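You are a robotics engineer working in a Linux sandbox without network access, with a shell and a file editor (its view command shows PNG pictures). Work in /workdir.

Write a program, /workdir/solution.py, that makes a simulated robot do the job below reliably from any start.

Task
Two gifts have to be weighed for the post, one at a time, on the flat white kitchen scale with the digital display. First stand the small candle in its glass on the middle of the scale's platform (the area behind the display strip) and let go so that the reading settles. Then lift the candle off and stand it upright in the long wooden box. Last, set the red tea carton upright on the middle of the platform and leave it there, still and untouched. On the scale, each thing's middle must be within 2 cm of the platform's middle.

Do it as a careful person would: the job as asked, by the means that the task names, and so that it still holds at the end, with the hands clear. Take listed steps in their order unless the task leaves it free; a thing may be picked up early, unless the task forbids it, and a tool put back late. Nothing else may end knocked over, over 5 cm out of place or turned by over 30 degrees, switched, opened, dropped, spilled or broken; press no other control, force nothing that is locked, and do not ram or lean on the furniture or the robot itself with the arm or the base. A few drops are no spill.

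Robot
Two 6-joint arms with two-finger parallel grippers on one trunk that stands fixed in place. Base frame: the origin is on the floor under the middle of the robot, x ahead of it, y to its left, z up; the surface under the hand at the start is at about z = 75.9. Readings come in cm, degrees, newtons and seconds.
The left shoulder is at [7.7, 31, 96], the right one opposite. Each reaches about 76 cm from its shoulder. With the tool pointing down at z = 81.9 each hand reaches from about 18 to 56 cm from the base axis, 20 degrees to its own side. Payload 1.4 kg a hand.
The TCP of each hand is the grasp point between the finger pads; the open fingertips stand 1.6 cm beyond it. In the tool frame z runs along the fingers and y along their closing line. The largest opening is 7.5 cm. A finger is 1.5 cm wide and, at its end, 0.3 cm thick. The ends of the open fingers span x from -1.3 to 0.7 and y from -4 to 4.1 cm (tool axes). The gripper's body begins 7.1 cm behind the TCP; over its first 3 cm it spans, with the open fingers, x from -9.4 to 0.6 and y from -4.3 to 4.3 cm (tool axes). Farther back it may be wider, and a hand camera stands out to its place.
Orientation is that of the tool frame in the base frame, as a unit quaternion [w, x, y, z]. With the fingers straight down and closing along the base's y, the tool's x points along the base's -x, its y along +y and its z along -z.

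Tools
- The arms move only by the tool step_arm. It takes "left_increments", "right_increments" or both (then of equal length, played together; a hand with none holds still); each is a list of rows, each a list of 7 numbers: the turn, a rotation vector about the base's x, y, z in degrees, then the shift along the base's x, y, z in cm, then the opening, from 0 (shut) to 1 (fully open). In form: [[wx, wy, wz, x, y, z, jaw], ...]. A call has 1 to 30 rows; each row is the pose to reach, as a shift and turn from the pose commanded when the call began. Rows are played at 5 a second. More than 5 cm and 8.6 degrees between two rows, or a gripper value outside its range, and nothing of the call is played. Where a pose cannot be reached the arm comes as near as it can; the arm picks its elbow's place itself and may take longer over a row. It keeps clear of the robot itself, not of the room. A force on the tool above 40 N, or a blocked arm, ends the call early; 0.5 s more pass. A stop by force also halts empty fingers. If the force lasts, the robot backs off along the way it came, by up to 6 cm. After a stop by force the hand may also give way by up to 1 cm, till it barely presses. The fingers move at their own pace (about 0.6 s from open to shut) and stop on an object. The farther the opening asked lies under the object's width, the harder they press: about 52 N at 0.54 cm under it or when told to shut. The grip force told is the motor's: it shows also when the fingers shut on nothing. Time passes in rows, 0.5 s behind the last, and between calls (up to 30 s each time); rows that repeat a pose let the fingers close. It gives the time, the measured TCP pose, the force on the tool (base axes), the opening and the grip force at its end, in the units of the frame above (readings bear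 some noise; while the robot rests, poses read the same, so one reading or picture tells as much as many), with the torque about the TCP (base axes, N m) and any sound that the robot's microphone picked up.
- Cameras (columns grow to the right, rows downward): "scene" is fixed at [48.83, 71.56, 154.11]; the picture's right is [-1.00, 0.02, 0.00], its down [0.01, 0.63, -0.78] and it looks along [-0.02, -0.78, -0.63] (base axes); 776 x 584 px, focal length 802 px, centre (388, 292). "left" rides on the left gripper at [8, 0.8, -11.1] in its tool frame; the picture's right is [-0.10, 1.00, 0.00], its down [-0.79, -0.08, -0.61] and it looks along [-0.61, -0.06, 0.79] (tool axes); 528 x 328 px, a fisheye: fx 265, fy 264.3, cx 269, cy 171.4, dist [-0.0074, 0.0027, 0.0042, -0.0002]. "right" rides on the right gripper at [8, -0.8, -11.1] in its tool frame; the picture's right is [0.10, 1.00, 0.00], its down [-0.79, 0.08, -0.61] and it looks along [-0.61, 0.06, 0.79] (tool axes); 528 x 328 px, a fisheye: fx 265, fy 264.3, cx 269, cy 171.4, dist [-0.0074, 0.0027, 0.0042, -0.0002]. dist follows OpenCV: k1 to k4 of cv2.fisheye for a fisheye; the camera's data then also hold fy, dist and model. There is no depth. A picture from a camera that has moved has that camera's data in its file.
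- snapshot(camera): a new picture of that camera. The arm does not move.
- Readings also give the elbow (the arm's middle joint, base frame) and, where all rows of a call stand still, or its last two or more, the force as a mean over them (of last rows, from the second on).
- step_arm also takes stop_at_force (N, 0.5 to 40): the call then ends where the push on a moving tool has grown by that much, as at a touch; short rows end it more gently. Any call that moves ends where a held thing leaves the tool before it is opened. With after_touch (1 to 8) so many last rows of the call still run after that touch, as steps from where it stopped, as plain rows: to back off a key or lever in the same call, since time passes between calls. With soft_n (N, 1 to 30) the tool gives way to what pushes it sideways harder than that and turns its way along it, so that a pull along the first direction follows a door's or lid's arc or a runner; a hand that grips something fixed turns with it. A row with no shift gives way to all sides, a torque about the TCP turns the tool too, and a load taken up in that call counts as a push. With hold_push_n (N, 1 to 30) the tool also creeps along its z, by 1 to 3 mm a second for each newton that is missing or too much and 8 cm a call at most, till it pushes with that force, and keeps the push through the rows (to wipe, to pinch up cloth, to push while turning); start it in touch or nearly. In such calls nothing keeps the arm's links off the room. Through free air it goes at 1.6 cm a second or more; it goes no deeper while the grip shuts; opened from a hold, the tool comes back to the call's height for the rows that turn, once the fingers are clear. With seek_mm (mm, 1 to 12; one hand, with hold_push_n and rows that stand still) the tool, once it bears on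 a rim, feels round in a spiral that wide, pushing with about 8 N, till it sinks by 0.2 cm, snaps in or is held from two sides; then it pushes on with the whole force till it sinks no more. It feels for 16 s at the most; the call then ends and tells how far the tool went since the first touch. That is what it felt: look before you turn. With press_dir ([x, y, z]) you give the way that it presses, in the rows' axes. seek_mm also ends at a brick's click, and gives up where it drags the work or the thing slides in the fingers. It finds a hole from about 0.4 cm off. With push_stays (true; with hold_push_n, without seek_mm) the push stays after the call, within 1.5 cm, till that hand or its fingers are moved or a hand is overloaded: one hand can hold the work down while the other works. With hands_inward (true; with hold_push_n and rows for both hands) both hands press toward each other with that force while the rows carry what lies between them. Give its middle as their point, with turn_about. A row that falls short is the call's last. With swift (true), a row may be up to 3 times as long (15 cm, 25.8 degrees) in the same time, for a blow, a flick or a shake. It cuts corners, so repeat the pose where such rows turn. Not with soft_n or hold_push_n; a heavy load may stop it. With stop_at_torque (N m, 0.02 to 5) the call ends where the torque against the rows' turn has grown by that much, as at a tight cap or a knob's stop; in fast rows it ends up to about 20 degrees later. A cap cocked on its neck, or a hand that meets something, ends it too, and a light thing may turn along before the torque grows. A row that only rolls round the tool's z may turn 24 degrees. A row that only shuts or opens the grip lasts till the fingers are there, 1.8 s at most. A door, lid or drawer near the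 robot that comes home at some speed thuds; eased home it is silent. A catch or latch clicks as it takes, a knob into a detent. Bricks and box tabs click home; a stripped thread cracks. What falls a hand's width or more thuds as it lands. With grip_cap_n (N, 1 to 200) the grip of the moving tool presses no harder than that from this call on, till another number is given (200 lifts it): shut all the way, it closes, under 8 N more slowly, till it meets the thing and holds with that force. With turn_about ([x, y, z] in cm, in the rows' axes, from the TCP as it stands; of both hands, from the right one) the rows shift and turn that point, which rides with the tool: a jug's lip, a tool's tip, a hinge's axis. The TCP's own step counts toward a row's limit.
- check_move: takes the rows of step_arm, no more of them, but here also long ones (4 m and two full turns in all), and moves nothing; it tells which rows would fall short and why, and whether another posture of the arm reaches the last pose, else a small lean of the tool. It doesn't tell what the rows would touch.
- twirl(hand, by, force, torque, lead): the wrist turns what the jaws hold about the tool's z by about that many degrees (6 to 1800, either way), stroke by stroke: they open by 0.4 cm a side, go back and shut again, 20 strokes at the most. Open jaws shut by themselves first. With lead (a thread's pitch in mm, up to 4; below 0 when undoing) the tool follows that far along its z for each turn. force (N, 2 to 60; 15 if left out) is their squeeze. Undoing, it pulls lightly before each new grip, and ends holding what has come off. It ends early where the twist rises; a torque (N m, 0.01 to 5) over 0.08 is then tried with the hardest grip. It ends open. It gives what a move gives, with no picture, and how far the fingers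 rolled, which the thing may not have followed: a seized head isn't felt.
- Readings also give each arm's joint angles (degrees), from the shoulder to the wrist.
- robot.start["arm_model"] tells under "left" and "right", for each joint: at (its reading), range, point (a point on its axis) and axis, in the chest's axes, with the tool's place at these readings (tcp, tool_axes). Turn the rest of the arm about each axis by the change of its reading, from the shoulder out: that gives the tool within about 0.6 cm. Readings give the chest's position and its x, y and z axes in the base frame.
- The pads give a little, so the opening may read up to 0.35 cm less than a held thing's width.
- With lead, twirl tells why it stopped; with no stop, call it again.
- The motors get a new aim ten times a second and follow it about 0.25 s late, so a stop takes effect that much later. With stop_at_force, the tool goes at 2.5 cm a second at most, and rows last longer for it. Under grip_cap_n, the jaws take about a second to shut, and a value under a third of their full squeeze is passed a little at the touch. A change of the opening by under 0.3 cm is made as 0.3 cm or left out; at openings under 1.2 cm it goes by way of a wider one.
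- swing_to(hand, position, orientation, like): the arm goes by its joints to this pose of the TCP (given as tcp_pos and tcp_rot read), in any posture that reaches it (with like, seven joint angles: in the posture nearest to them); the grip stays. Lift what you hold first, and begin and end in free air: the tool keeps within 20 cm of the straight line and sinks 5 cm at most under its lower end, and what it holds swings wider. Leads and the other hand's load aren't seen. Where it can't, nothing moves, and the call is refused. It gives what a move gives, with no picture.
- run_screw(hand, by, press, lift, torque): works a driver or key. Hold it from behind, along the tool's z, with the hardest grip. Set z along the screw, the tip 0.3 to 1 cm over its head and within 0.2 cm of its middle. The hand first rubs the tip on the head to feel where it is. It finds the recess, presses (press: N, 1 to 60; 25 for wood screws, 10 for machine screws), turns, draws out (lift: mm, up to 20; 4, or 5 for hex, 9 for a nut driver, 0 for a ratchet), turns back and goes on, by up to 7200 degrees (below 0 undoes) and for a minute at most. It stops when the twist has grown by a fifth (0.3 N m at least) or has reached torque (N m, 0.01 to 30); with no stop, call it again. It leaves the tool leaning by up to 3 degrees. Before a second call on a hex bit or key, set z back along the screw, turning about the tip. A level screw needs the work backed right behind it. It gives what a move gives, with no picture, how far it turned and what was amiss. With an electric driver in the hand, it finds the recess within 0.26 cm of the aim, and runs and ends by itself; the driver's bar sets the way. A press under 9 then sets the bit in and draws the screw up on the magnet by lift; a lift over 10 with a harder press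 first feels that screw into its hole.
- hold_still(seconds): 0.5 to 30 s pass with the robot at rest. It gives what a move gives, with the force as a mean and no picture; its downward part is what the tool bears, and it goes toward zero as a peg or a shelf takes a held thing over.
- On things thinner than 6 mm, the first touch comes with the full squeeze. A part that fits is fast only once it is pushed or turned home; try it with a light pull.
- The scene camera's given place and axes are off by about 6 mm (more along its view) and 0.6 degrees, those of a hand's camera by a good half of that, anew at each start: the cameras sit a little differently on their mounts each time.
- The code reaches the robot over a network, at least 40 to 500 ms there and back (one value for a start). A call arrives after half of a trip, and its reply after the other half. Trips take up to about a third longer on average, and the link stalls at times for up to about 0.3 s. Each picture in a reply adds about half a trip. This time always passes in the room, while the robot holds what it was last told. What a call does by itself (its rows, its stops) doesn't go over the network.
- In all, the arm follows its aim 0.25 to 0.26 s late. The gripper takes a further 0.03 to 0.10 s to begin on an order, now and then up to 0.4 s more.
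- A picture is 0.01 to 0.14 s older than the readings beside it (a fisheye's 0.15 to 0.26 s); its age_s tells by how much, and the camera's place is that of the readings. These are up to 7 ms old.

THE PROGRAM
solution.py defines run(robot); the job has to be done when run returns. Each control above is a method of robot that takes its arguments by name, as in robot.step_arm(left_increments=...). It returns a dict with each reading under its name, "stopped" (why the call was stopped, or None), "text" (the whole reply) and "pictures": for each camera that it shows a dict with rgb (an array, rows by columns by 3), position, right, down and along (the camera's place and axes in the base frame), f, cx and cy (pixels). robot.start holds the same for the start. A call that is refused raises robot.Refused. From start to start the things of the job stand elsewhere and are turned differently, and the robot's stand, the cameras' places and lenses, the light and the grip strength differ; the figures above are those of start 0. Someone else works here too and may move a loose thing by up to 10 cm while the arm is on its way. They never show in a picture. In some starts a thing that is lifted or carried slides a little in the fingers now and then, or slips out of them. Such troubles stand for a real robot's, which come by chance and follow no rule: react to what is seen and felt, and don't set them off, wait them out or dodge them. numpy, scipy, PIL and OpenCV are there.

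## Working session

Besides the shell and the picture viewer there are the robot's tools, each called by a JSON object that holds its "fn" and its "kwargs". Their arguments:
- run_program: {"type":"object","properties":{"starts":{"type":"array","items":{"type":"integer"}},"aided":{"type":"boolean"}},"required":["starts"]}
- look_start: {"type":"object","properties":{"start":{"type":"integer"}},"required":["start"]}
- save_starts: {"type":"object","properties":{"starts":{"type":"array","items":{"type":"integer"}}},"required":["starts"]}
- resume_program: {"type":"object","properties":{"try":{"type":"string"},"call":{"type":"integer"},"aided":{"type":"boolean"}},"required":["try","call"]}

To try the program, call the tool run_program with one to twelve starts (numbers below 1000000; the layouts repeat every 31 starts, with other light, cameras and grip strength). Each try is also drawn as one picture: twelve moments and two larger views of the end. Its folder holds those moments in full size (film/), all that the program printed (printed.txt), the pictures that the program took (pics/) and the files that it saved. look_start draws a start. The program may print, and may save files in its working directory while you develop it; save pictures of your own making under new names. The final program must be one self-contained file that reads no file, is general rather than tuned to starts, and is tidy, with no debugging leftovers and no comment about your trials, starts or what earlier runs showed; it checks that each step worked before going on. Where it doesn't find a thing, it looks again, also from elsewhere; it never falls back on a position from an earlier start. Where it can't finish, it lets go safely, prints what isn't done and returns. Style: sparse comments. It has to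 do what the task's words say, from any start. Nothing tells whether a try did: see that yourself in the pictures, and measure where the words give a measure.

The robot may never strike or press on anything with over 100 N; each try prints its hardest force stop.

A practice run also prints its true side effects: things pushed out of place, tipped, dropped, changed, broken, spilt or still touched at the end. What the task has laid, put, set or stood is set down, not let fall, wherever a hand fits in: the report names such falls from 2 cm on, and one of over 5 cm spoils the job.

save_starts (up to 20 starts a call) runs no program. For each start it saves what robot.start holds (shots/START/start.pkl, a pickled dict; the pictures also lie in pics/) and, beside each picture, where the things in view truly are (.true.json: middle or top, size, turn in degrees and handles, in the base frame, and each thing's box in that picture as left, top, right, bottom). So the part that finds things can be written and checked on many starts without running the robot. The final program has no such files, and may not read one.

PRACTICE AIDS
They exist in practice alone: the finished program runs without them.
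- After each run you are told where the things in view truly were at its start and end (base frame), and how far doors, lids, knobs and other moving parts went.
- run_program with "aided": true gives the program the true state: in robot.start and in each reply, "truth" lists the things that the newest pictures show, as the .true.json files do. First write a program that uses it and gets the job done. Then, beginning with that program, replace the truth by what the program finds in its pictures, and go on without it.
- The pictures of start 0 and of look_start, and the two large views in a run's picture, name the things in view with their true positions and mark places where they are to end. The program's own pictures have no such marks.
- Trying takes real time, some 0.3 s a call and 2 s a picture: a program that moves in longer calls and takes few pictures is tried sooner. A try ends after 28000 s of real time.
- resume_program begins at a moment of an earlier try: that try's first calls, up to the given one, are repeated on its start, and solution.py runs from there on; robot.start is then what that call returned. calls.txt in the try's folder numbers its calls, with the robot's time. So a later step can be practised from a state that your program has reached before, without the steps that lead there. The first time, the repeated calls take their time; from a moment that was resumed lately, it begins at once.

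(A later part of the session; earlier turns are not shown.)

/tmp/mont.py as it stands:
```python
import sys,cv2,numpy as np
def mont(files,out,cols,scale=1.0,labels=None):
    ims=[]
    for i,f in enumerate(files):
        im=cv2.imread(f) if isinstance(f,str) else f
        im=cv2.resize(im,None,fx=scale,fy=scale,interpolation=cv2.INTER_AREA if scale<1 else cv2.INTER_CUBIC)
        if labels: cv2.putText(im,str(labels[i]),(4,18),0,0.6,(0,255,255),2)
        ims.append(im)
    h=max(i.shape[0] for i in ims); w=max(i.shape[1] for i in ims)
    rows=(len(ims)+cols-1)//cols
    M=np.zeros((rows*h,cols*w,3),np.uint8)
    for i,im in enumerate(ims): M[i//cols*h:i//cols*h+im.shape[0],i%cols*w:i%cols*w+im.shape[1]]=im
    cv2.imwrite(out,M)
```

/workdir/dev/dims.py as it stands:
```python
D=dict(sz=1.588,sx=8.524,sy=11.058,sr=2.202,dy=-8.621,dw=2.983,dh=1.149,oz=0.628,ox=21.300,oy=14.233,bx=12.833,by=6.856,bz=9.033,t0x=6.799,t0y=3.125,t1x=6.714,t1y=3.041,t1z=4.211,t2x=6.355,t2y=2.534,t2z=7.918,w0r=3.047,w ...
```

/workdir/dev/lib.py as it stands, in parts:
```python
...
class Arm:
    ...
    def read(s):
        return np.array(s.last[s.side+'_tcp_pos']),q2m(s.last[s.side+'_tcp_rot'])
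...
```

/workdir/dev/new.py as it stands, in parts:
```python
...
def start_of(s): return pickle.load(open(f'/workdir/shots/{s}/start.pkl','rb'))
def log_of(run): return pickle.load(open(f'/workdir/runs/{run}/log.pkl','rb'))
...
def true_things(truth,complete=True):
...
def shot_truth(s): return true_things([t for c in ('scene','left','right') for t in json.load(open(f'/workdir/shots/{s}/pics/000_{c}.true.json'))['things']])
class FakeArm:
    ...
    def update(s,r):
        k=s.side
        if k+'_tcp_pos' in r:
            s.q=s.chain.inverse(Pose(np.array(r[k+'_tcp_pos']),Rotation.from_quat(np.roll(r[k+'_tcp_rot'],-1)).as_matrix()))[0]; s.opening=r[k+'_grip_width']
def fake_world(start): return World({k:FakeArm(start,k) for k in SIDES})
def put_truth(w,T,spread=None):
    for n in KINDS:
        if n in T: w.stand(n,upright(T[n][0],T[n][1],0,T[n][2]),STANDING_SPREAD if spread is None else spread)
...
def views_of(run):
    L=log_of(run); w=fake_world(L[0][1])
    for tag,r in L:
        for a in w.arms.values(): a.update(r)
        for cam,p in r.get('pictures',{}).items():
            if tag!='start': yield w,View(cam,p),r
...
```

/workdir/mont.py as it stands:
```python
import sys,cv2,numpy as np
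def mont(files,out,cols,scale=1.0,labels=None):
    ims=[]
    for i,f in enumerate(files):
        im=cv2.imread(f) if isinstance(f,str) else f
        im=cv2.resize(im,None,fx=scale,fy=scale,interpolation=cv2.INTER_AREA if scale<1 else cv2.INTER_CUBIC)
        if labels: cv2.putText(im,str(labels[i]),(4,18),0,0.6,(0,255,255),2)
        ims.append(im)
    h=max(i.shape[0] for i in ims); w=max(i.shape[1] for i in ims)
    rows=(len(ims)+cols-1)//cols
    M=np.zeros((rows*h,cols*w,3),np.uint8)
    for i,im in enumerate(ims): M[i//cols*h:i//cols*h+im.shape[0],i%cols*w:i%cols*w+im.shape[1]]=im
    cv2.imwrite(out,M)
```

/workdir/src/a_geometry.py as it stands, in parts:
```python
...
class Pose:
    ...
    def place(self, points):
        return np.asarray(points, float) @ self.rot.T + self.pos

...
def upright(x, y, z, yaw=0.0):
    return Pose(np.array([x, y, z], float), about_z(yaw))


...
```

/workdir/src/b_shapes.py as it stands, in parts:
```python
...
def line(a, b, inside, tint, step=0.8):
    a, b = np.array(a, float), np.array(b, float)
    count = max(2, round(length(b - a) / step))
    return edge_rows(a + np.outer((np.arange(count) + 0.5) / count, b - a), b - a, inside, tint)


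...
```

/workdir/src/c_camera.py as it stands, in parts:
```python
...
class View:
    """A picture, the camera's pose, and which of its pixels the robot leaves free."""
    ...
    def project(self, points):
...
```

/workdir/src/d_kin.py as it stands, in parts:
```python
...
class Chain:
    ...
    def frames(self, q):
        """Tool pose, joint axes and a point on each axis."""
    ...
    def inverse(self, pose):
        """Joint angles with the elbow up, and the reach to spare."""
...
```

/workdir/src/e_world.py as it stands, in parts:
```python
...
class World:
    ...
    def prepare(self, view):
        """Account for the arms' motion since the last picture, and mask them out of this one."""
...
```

View /tmp/v/a.png

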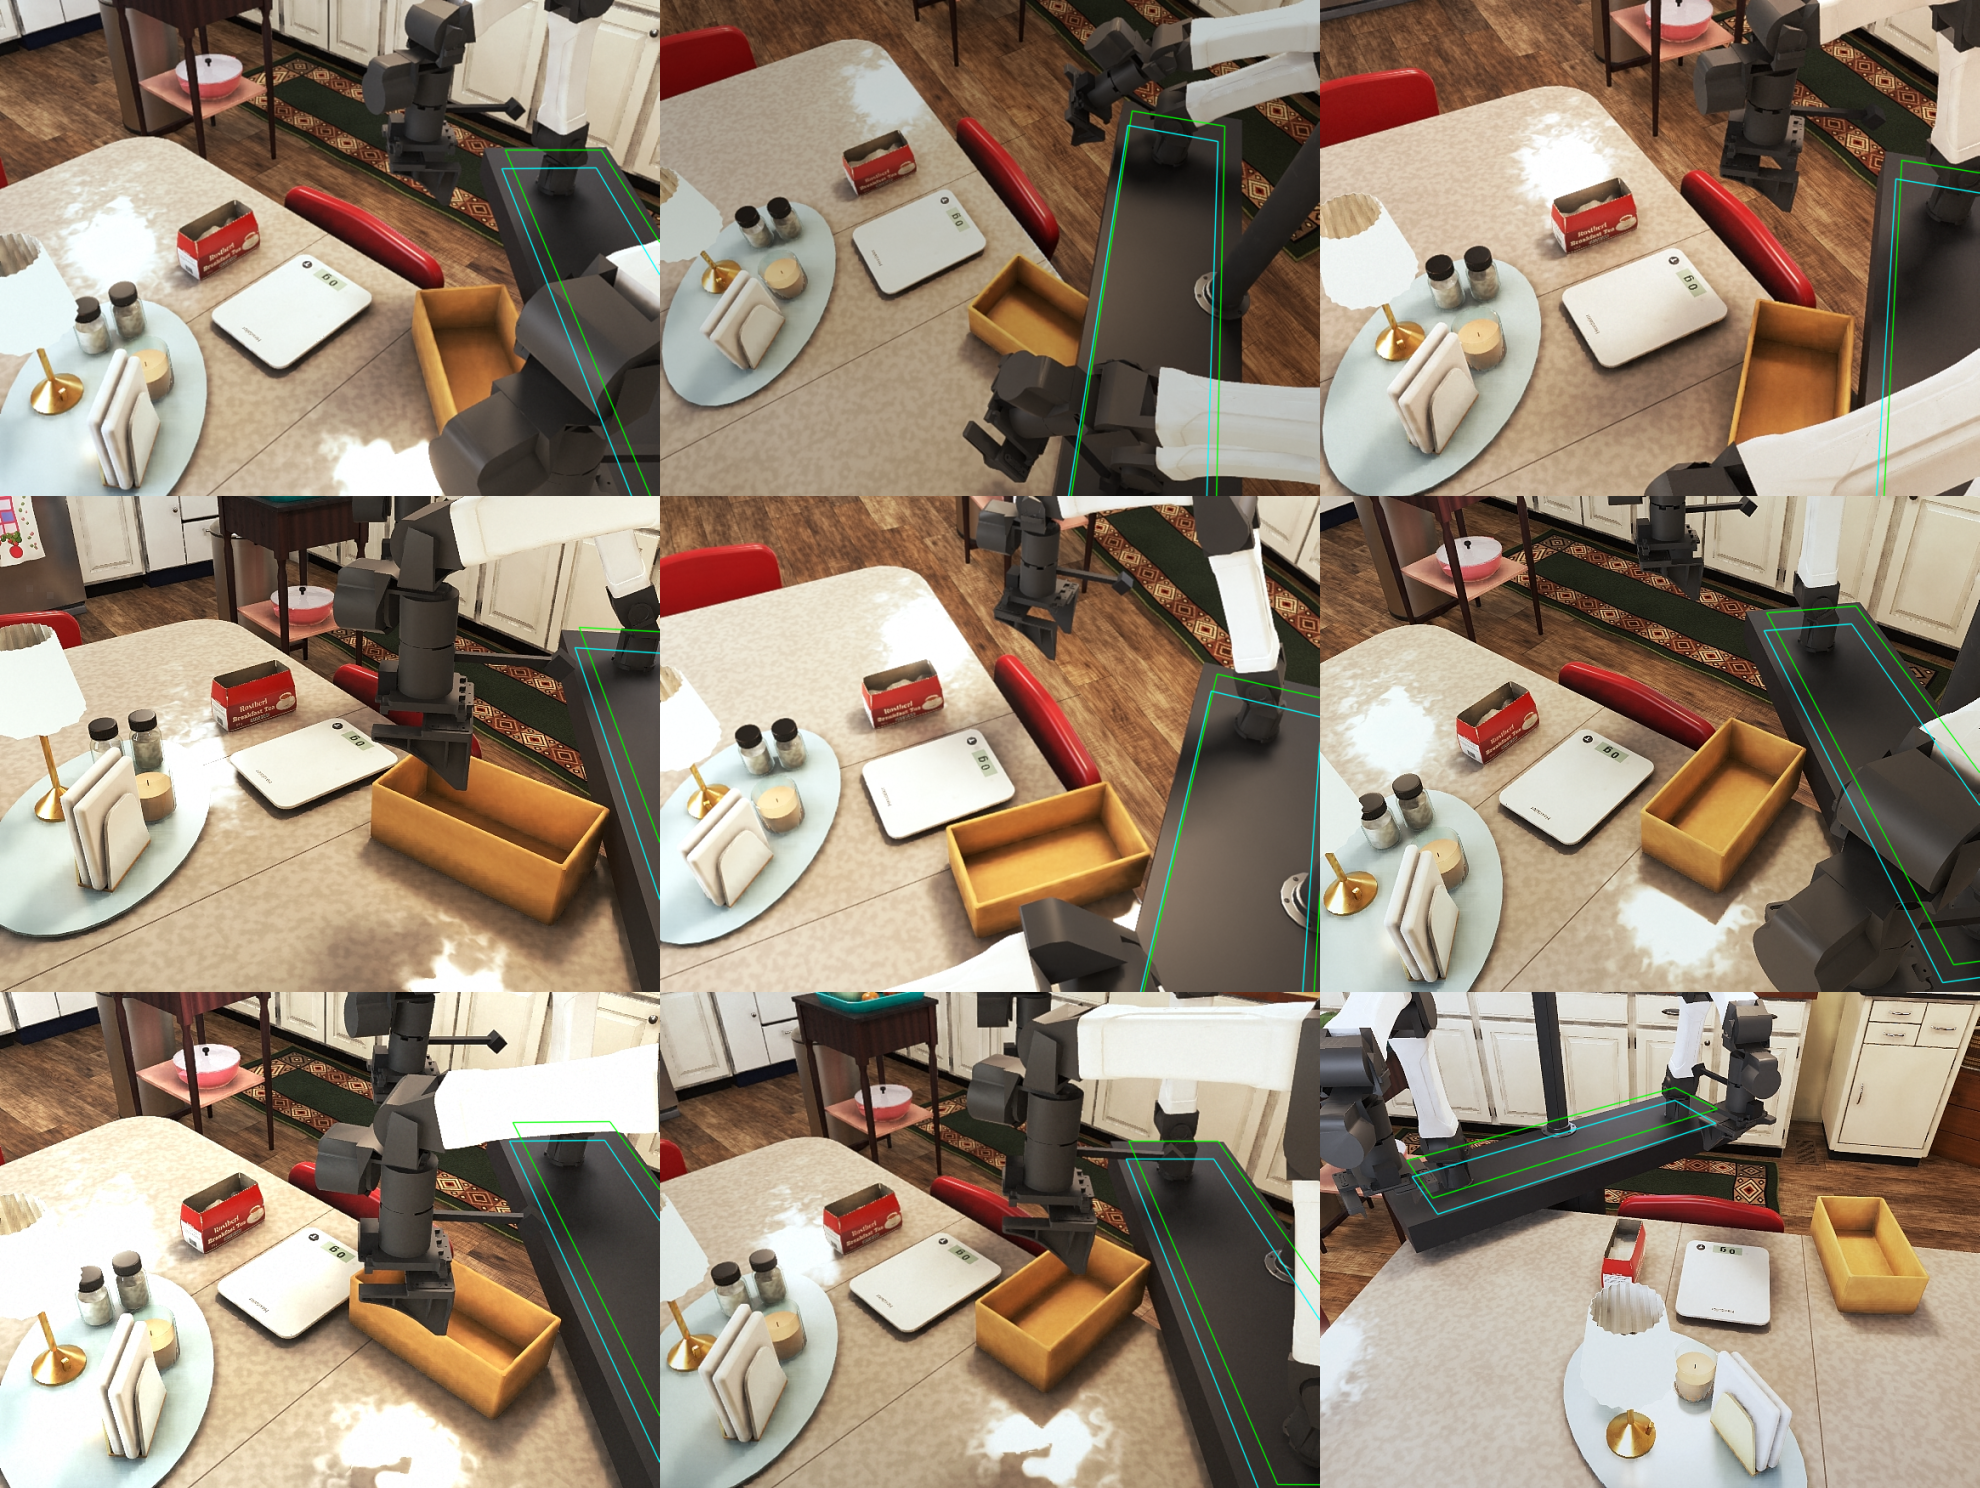

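```bash
cd /workdir && cat > /tmp/g2.py <<'E'
exec(open('/workdir/dev/new.py').read())
from scipy.optimize import least_squares
V={}
for s in (0,28,6,1,2,13,11):
    st=start_of(s); w=fake_world(st); put_truth(w,shot_truth(s),[.01,.01,.3,.04,.04,.02]); v=View('scene',st['pictures']['scene']); w.prepare(v); w.fit(v,list(w.things)); V[s]=v
def tri(obs):
    r=least_squares(lambda p:np.concatenate([v.project(p)-np.array(u) for v,u in obs]),[30,0,85.]); return r.x,r.fun
print(tri([(V[0],(573,174)),(V[28],(541,141)),(V[6],(503.5,136.5)),(V[1],(106,275))]))
print(V[1].project(np.array([[16,-40,z] for z in (78,80,82,84,86,88,90.)])))
ims=[]
for i,(w,v,r) in enumerate(views_of('004_start0')):
    if i==0: put_truth(w,true_things(r['truth']),[.01,.01,.3,.04,.04,.02])
    w.prepare(v); w.fit(v,list(w.things))
    if i in(0,1,8,18):
        im=cv2.resize(v.rgb[...,::-1],None,fx=1.5,fy=1.5); S=upright(53,-7.8,0,-45)
        for z,c in((76,(0,255,0)),(80,(255,255,0)),(84,(255,0,255))):
            for y in (-22,): cv2.polylines(im,[(v.project(S.place([(x,y,z) for x in range(-16,17,4)]))*1.5).round().astype(np.int32)],False,c,1,cv2.LINE_AA)
        cv2.polylines(im,[(v.project(S.place([(x,-16,76) for x in range(-30,31,4)]))*1.5).round().astype(np.int32)],False,(255,0,0),1,cv2.LINE_AA)
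        ims.append(im[:600,:900])
mont(ims,'/tmp/v/a.png',2)
E
python3 /tmp/g2.py
```

```text
(array([ 15.73, -42.14,  85.16]), array([  0.19,   6.07,   3.12, -15.55,   1.35,   5.74,   3.75,   0.84]))
[[134.08 305.63]
 [131.18 296.58]
 [128.22 287.32]
 [125.18 277.83]
 [122.06 268.12]
 [118.87 258.17]
 [115.61 247.98]]
```

View /tmp/v/a.png

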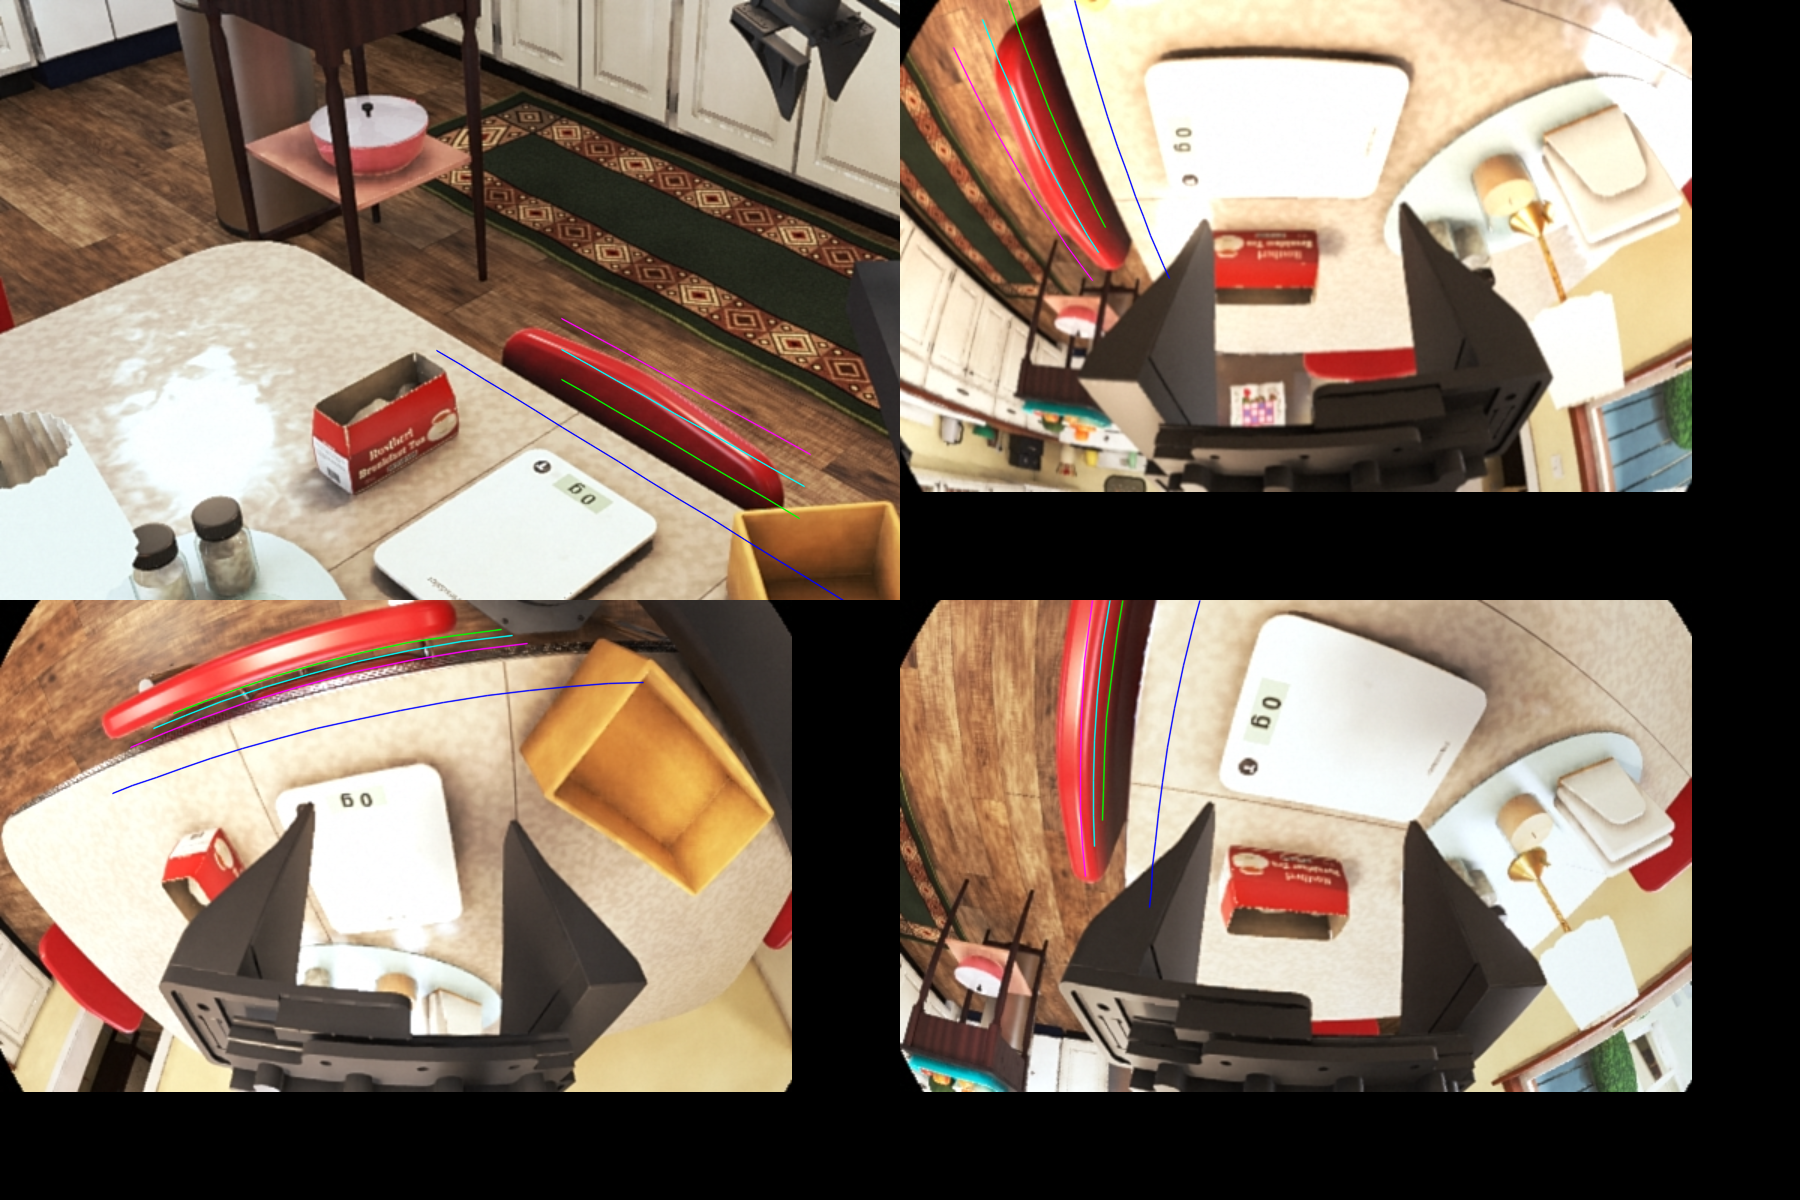

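```bash
cd /workdir && cat > /tmp/h1.py <<'E'
exec(open('/workdir/dev/new.py').read())
import matplotlib; matplotlib.use('Agg'); import matplotlib.pyplot as plt
fig,ax=plt.subplots(2,3,figsize=(17,9))
for run,col in zip(('004_start0','004_start1','004_start4','003_start0'),'rgbk'):
    L=log_of(run); w=fake_world(L[0][1])
    for tag,r in L:
        if 'cmd' not in r: continue
        k,p,R=r['cmd']; a=w.arms[k]; q0=a.q; a.update(r); qc=a.chain.inverse(Pose(p,R))[0]
        tool,axes,pts=a.chain.frames(a.q); ms=[((pts[1]+pts[2])/2,1.2,1),((pts[2]+pts[3])/2,1.0,2),(pts[3],.45,2),(pts[4],.4,3),(tool.place([-4.4,0,-11]),1.0,5)]
        for j in range(6):
            tq=sum(axes[j]@np.cross((m-pts[j])/100,[0,0,kg*9.8]) for m,kg,l in ms if l>=j)
            if abs(a.q[j]-q0[j])>(.08 if tag[:4]=='step' else 4): ax.flat[j].plot(tq,qc[j]-a.q[j],col+('^' if a.q[j]>q0[j] else 'v'),mfc=col if k=='left' else 'none',ms=4 if tag[:4]=='step' else 8)
for a in ax.flat: a.grid()
plt.tight_layout(); plt.savefig('/tmp/v/a.png',dpi=90)
E
python3 /tmp/h1.py
```

```text
Traceback (most recent call last):
  File "/tmp/h1.py", line 2, in <module>
    import matplotlib; matplotlib.use('Agg'); import matplotlib.pyplot as plt
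    ^^^^^^^^^^^^^^^^^
ModuleNotFoundError: No module named 'matplotlib'
```

View /tmp/v/a.png

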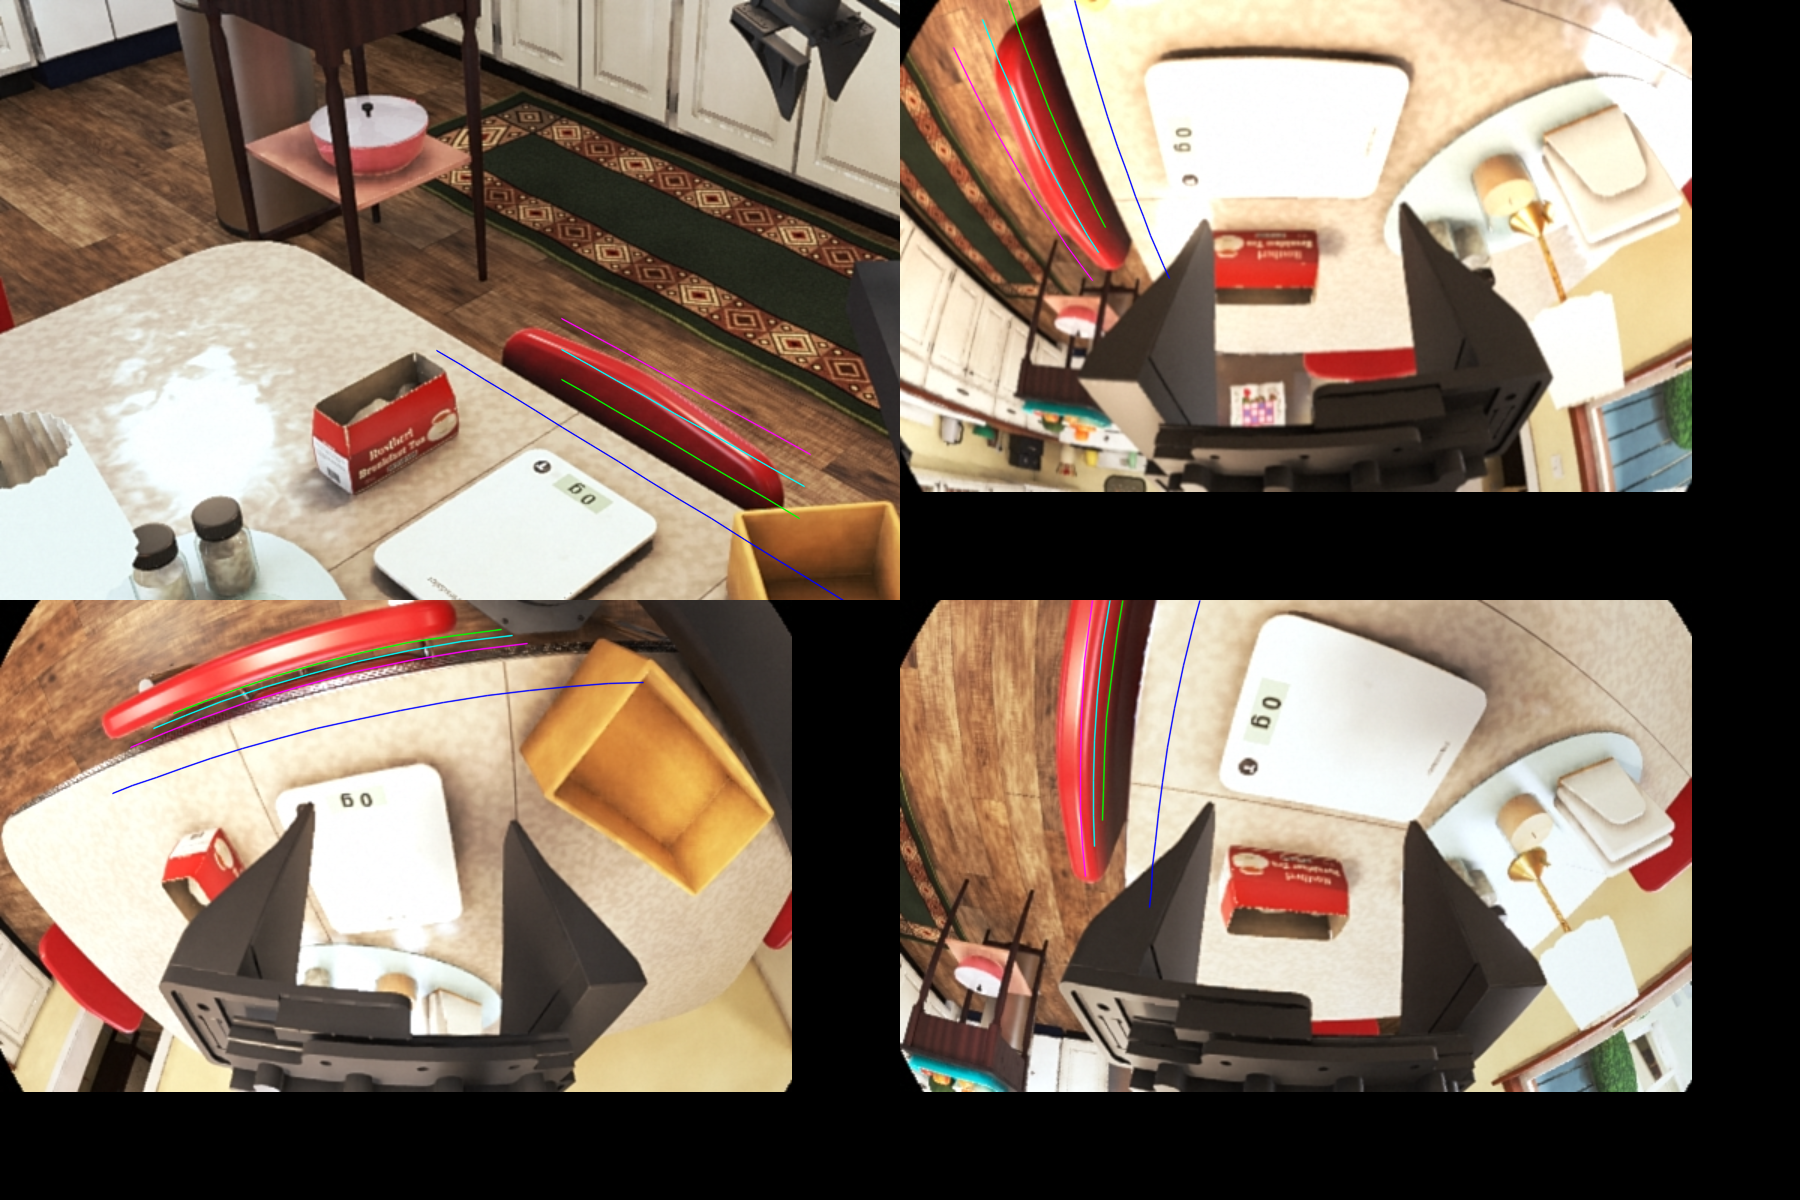

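```bash
cd /workdir && cat >> dev/new.py <<'E'
def plot(P,title='',size=(500,380)):
    """P: list of (x,y,bgr,marker)"""
    im=np.full((size[1],size[0],3),255,np.uint8); X=np.array([p[:2] for p in P],float); lo=np.minimum(X.min(0),0)-.05; hi=np.maximum(X.max(0),0)+.05
    f=lambda x,y:(int(40+(x-lo[0])/(hi[0]-lo[0])*(size[0]-50)),int(size[1]-20-(y-lo[1])/(hi[1]-lo[1])*(size[1]-30)))
    for a in (0,1):
        st=10**np.floor(np.log10((hi-lo)[a]/1.5)); st*=.5 if (hi-lo)[a]/st<4 else 1
        for t in np.arange(np.ceil(lo[a]/st),hi[a]/st)*st:
            p,q=((t,lo[1]),(t,hi[1])) if a==0 else ((lo[0],t),(hi[0],t)); cv2.line(im,f(*p),f(*q),(0,0,0) if abs(t)<1e-9 else (215,215,215)); u=f(*p); cv2.putText(im,'%.3g'%t,(u[0]-(35 if a else 8),u[1]+(3 if a else 14)),0,.38,(0,0,0))
    for x,y,c,m in P: cv2.drawMarker(im,f(x,y),c,m,7)
    cv2.putText(im,title,(60,20),0,.6,(0,0,0)); return im
E
cat > /tmp/h1.py <<'E'
exec(open('/workdir/dev/new.py').read())
P=[[] for _ in range(6)]
for run,col in zip(('004_start0','004_start1','004_start4'),((255,0,0),(0,150,0),(0,0,255))):
    L=log_of(run); w=fake_world(L[0][1])
    for tag,r in L:
        if 'cmd' not in r: continue
        k,p,R=r['cmd']; a=w.arms[k]; q0=a.q; a.update(r); qc=a.chain.inverse(Pose(p,R))[0]
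        tool,axes,pts=a.chain.frames(a.q); ms=[((pts[1]+pts[2])/2,1.2,1),((pts[2]+pts[3])/2,1.0,2),(pts[3],.45,2),(pts[4],.4,3),(tool.place([-4.4,0,-11]),1.0,5)]
        for j in range(6):
            tq=sum(axes[j]@np.cross((m-pts[j])/100,[0,0,kg*9.8]) for m,kg,l in ms if l>=j)
            if abs(a.q[j]-q0[j])>(.06 if tag[:4]=='step' else 3) and abs(qc[j]-a.q[j])<2: P[j].append((tq if j else a.q[0],qc[j]-a.q[j],col if k=='left' else tuple(c//2+100 for c in col),cv2.MARKER_TRIANGLE_UP if a.q[j]>q0[j] else cv2.MARKER_CROSS))
mont([plot(p,'J%d'%(j+1),(600,450)) for j,p in enumerate(P)],'/tmp/v/b.png',3)
E
python3 /tmp/h1.py
```

```text
(no output)
```

View /tmp/v/b.png

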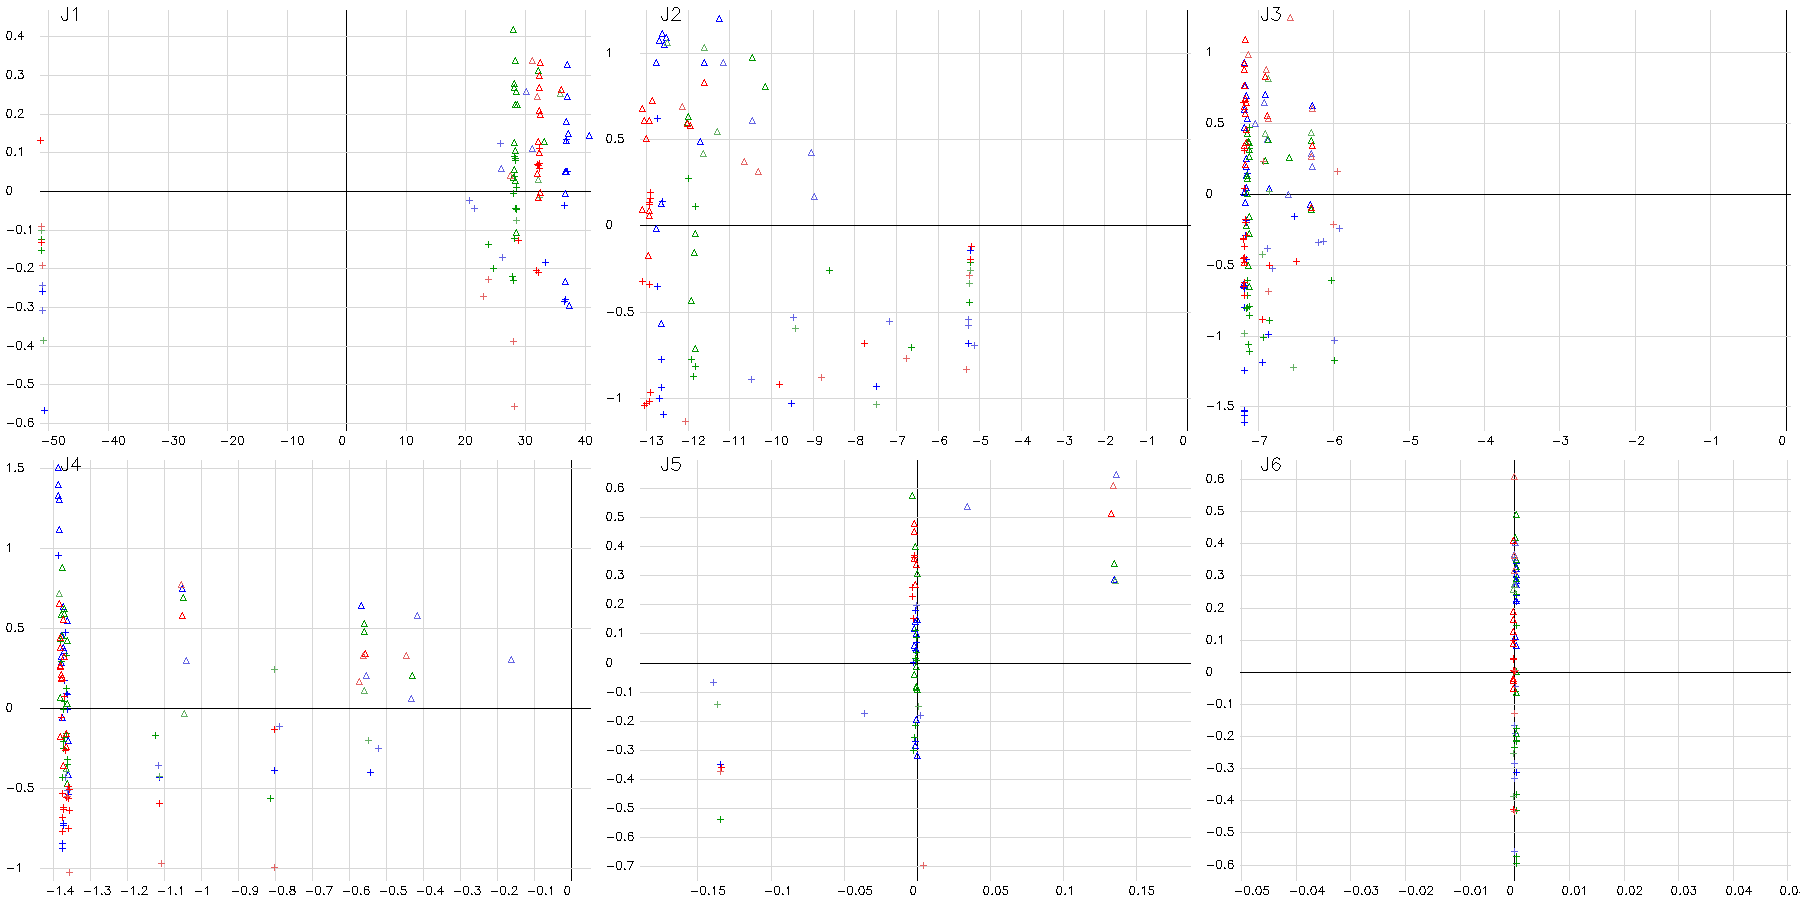

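```bash
cd /workdir && cat > /tmp/h2.py <<'E'
exec(open('/workdir/dev/new.py').read())
ims=[]
for run in ('004_start0','004_start1','004_start4'):
    L=log_of(run); w=fake_world(L[0][1]); S=[]
    for tag,r in L:
        if 'cmd' not in r: continue
        k,p,R=r['cmd']; a=w.arms[k]; a.update(r); qc=a.chain.inverse(Pose(p,R))[0]
        if k=='left' and tag[:3] in('ste','far'): S.append((a.q.copy(),qc-a.q))
    for j in range(5):
        P=[]
        for i in range(len(S)-1):
            c=(int(255*i/len(S)),0,255-int(255*i/len(S)))
            for t in np.linspace(0,1,12): P.append((S[i][0][j]*(1-t)+t*S[i+1][0][j]-S[0][0][j],S[i][1][j]*(1-t)+t*S[i+1][1][j],c,cv2.MARKER_SQUARE if t==0 else cv2.MARKER_CROSS))
        ims.append(plot(P,'J%d'%(j+1),(380,380)))
mont(ims,'/tmp/v/b.png',5)
E
python3 /tmp/h2.py
```

```text
(no output)
```

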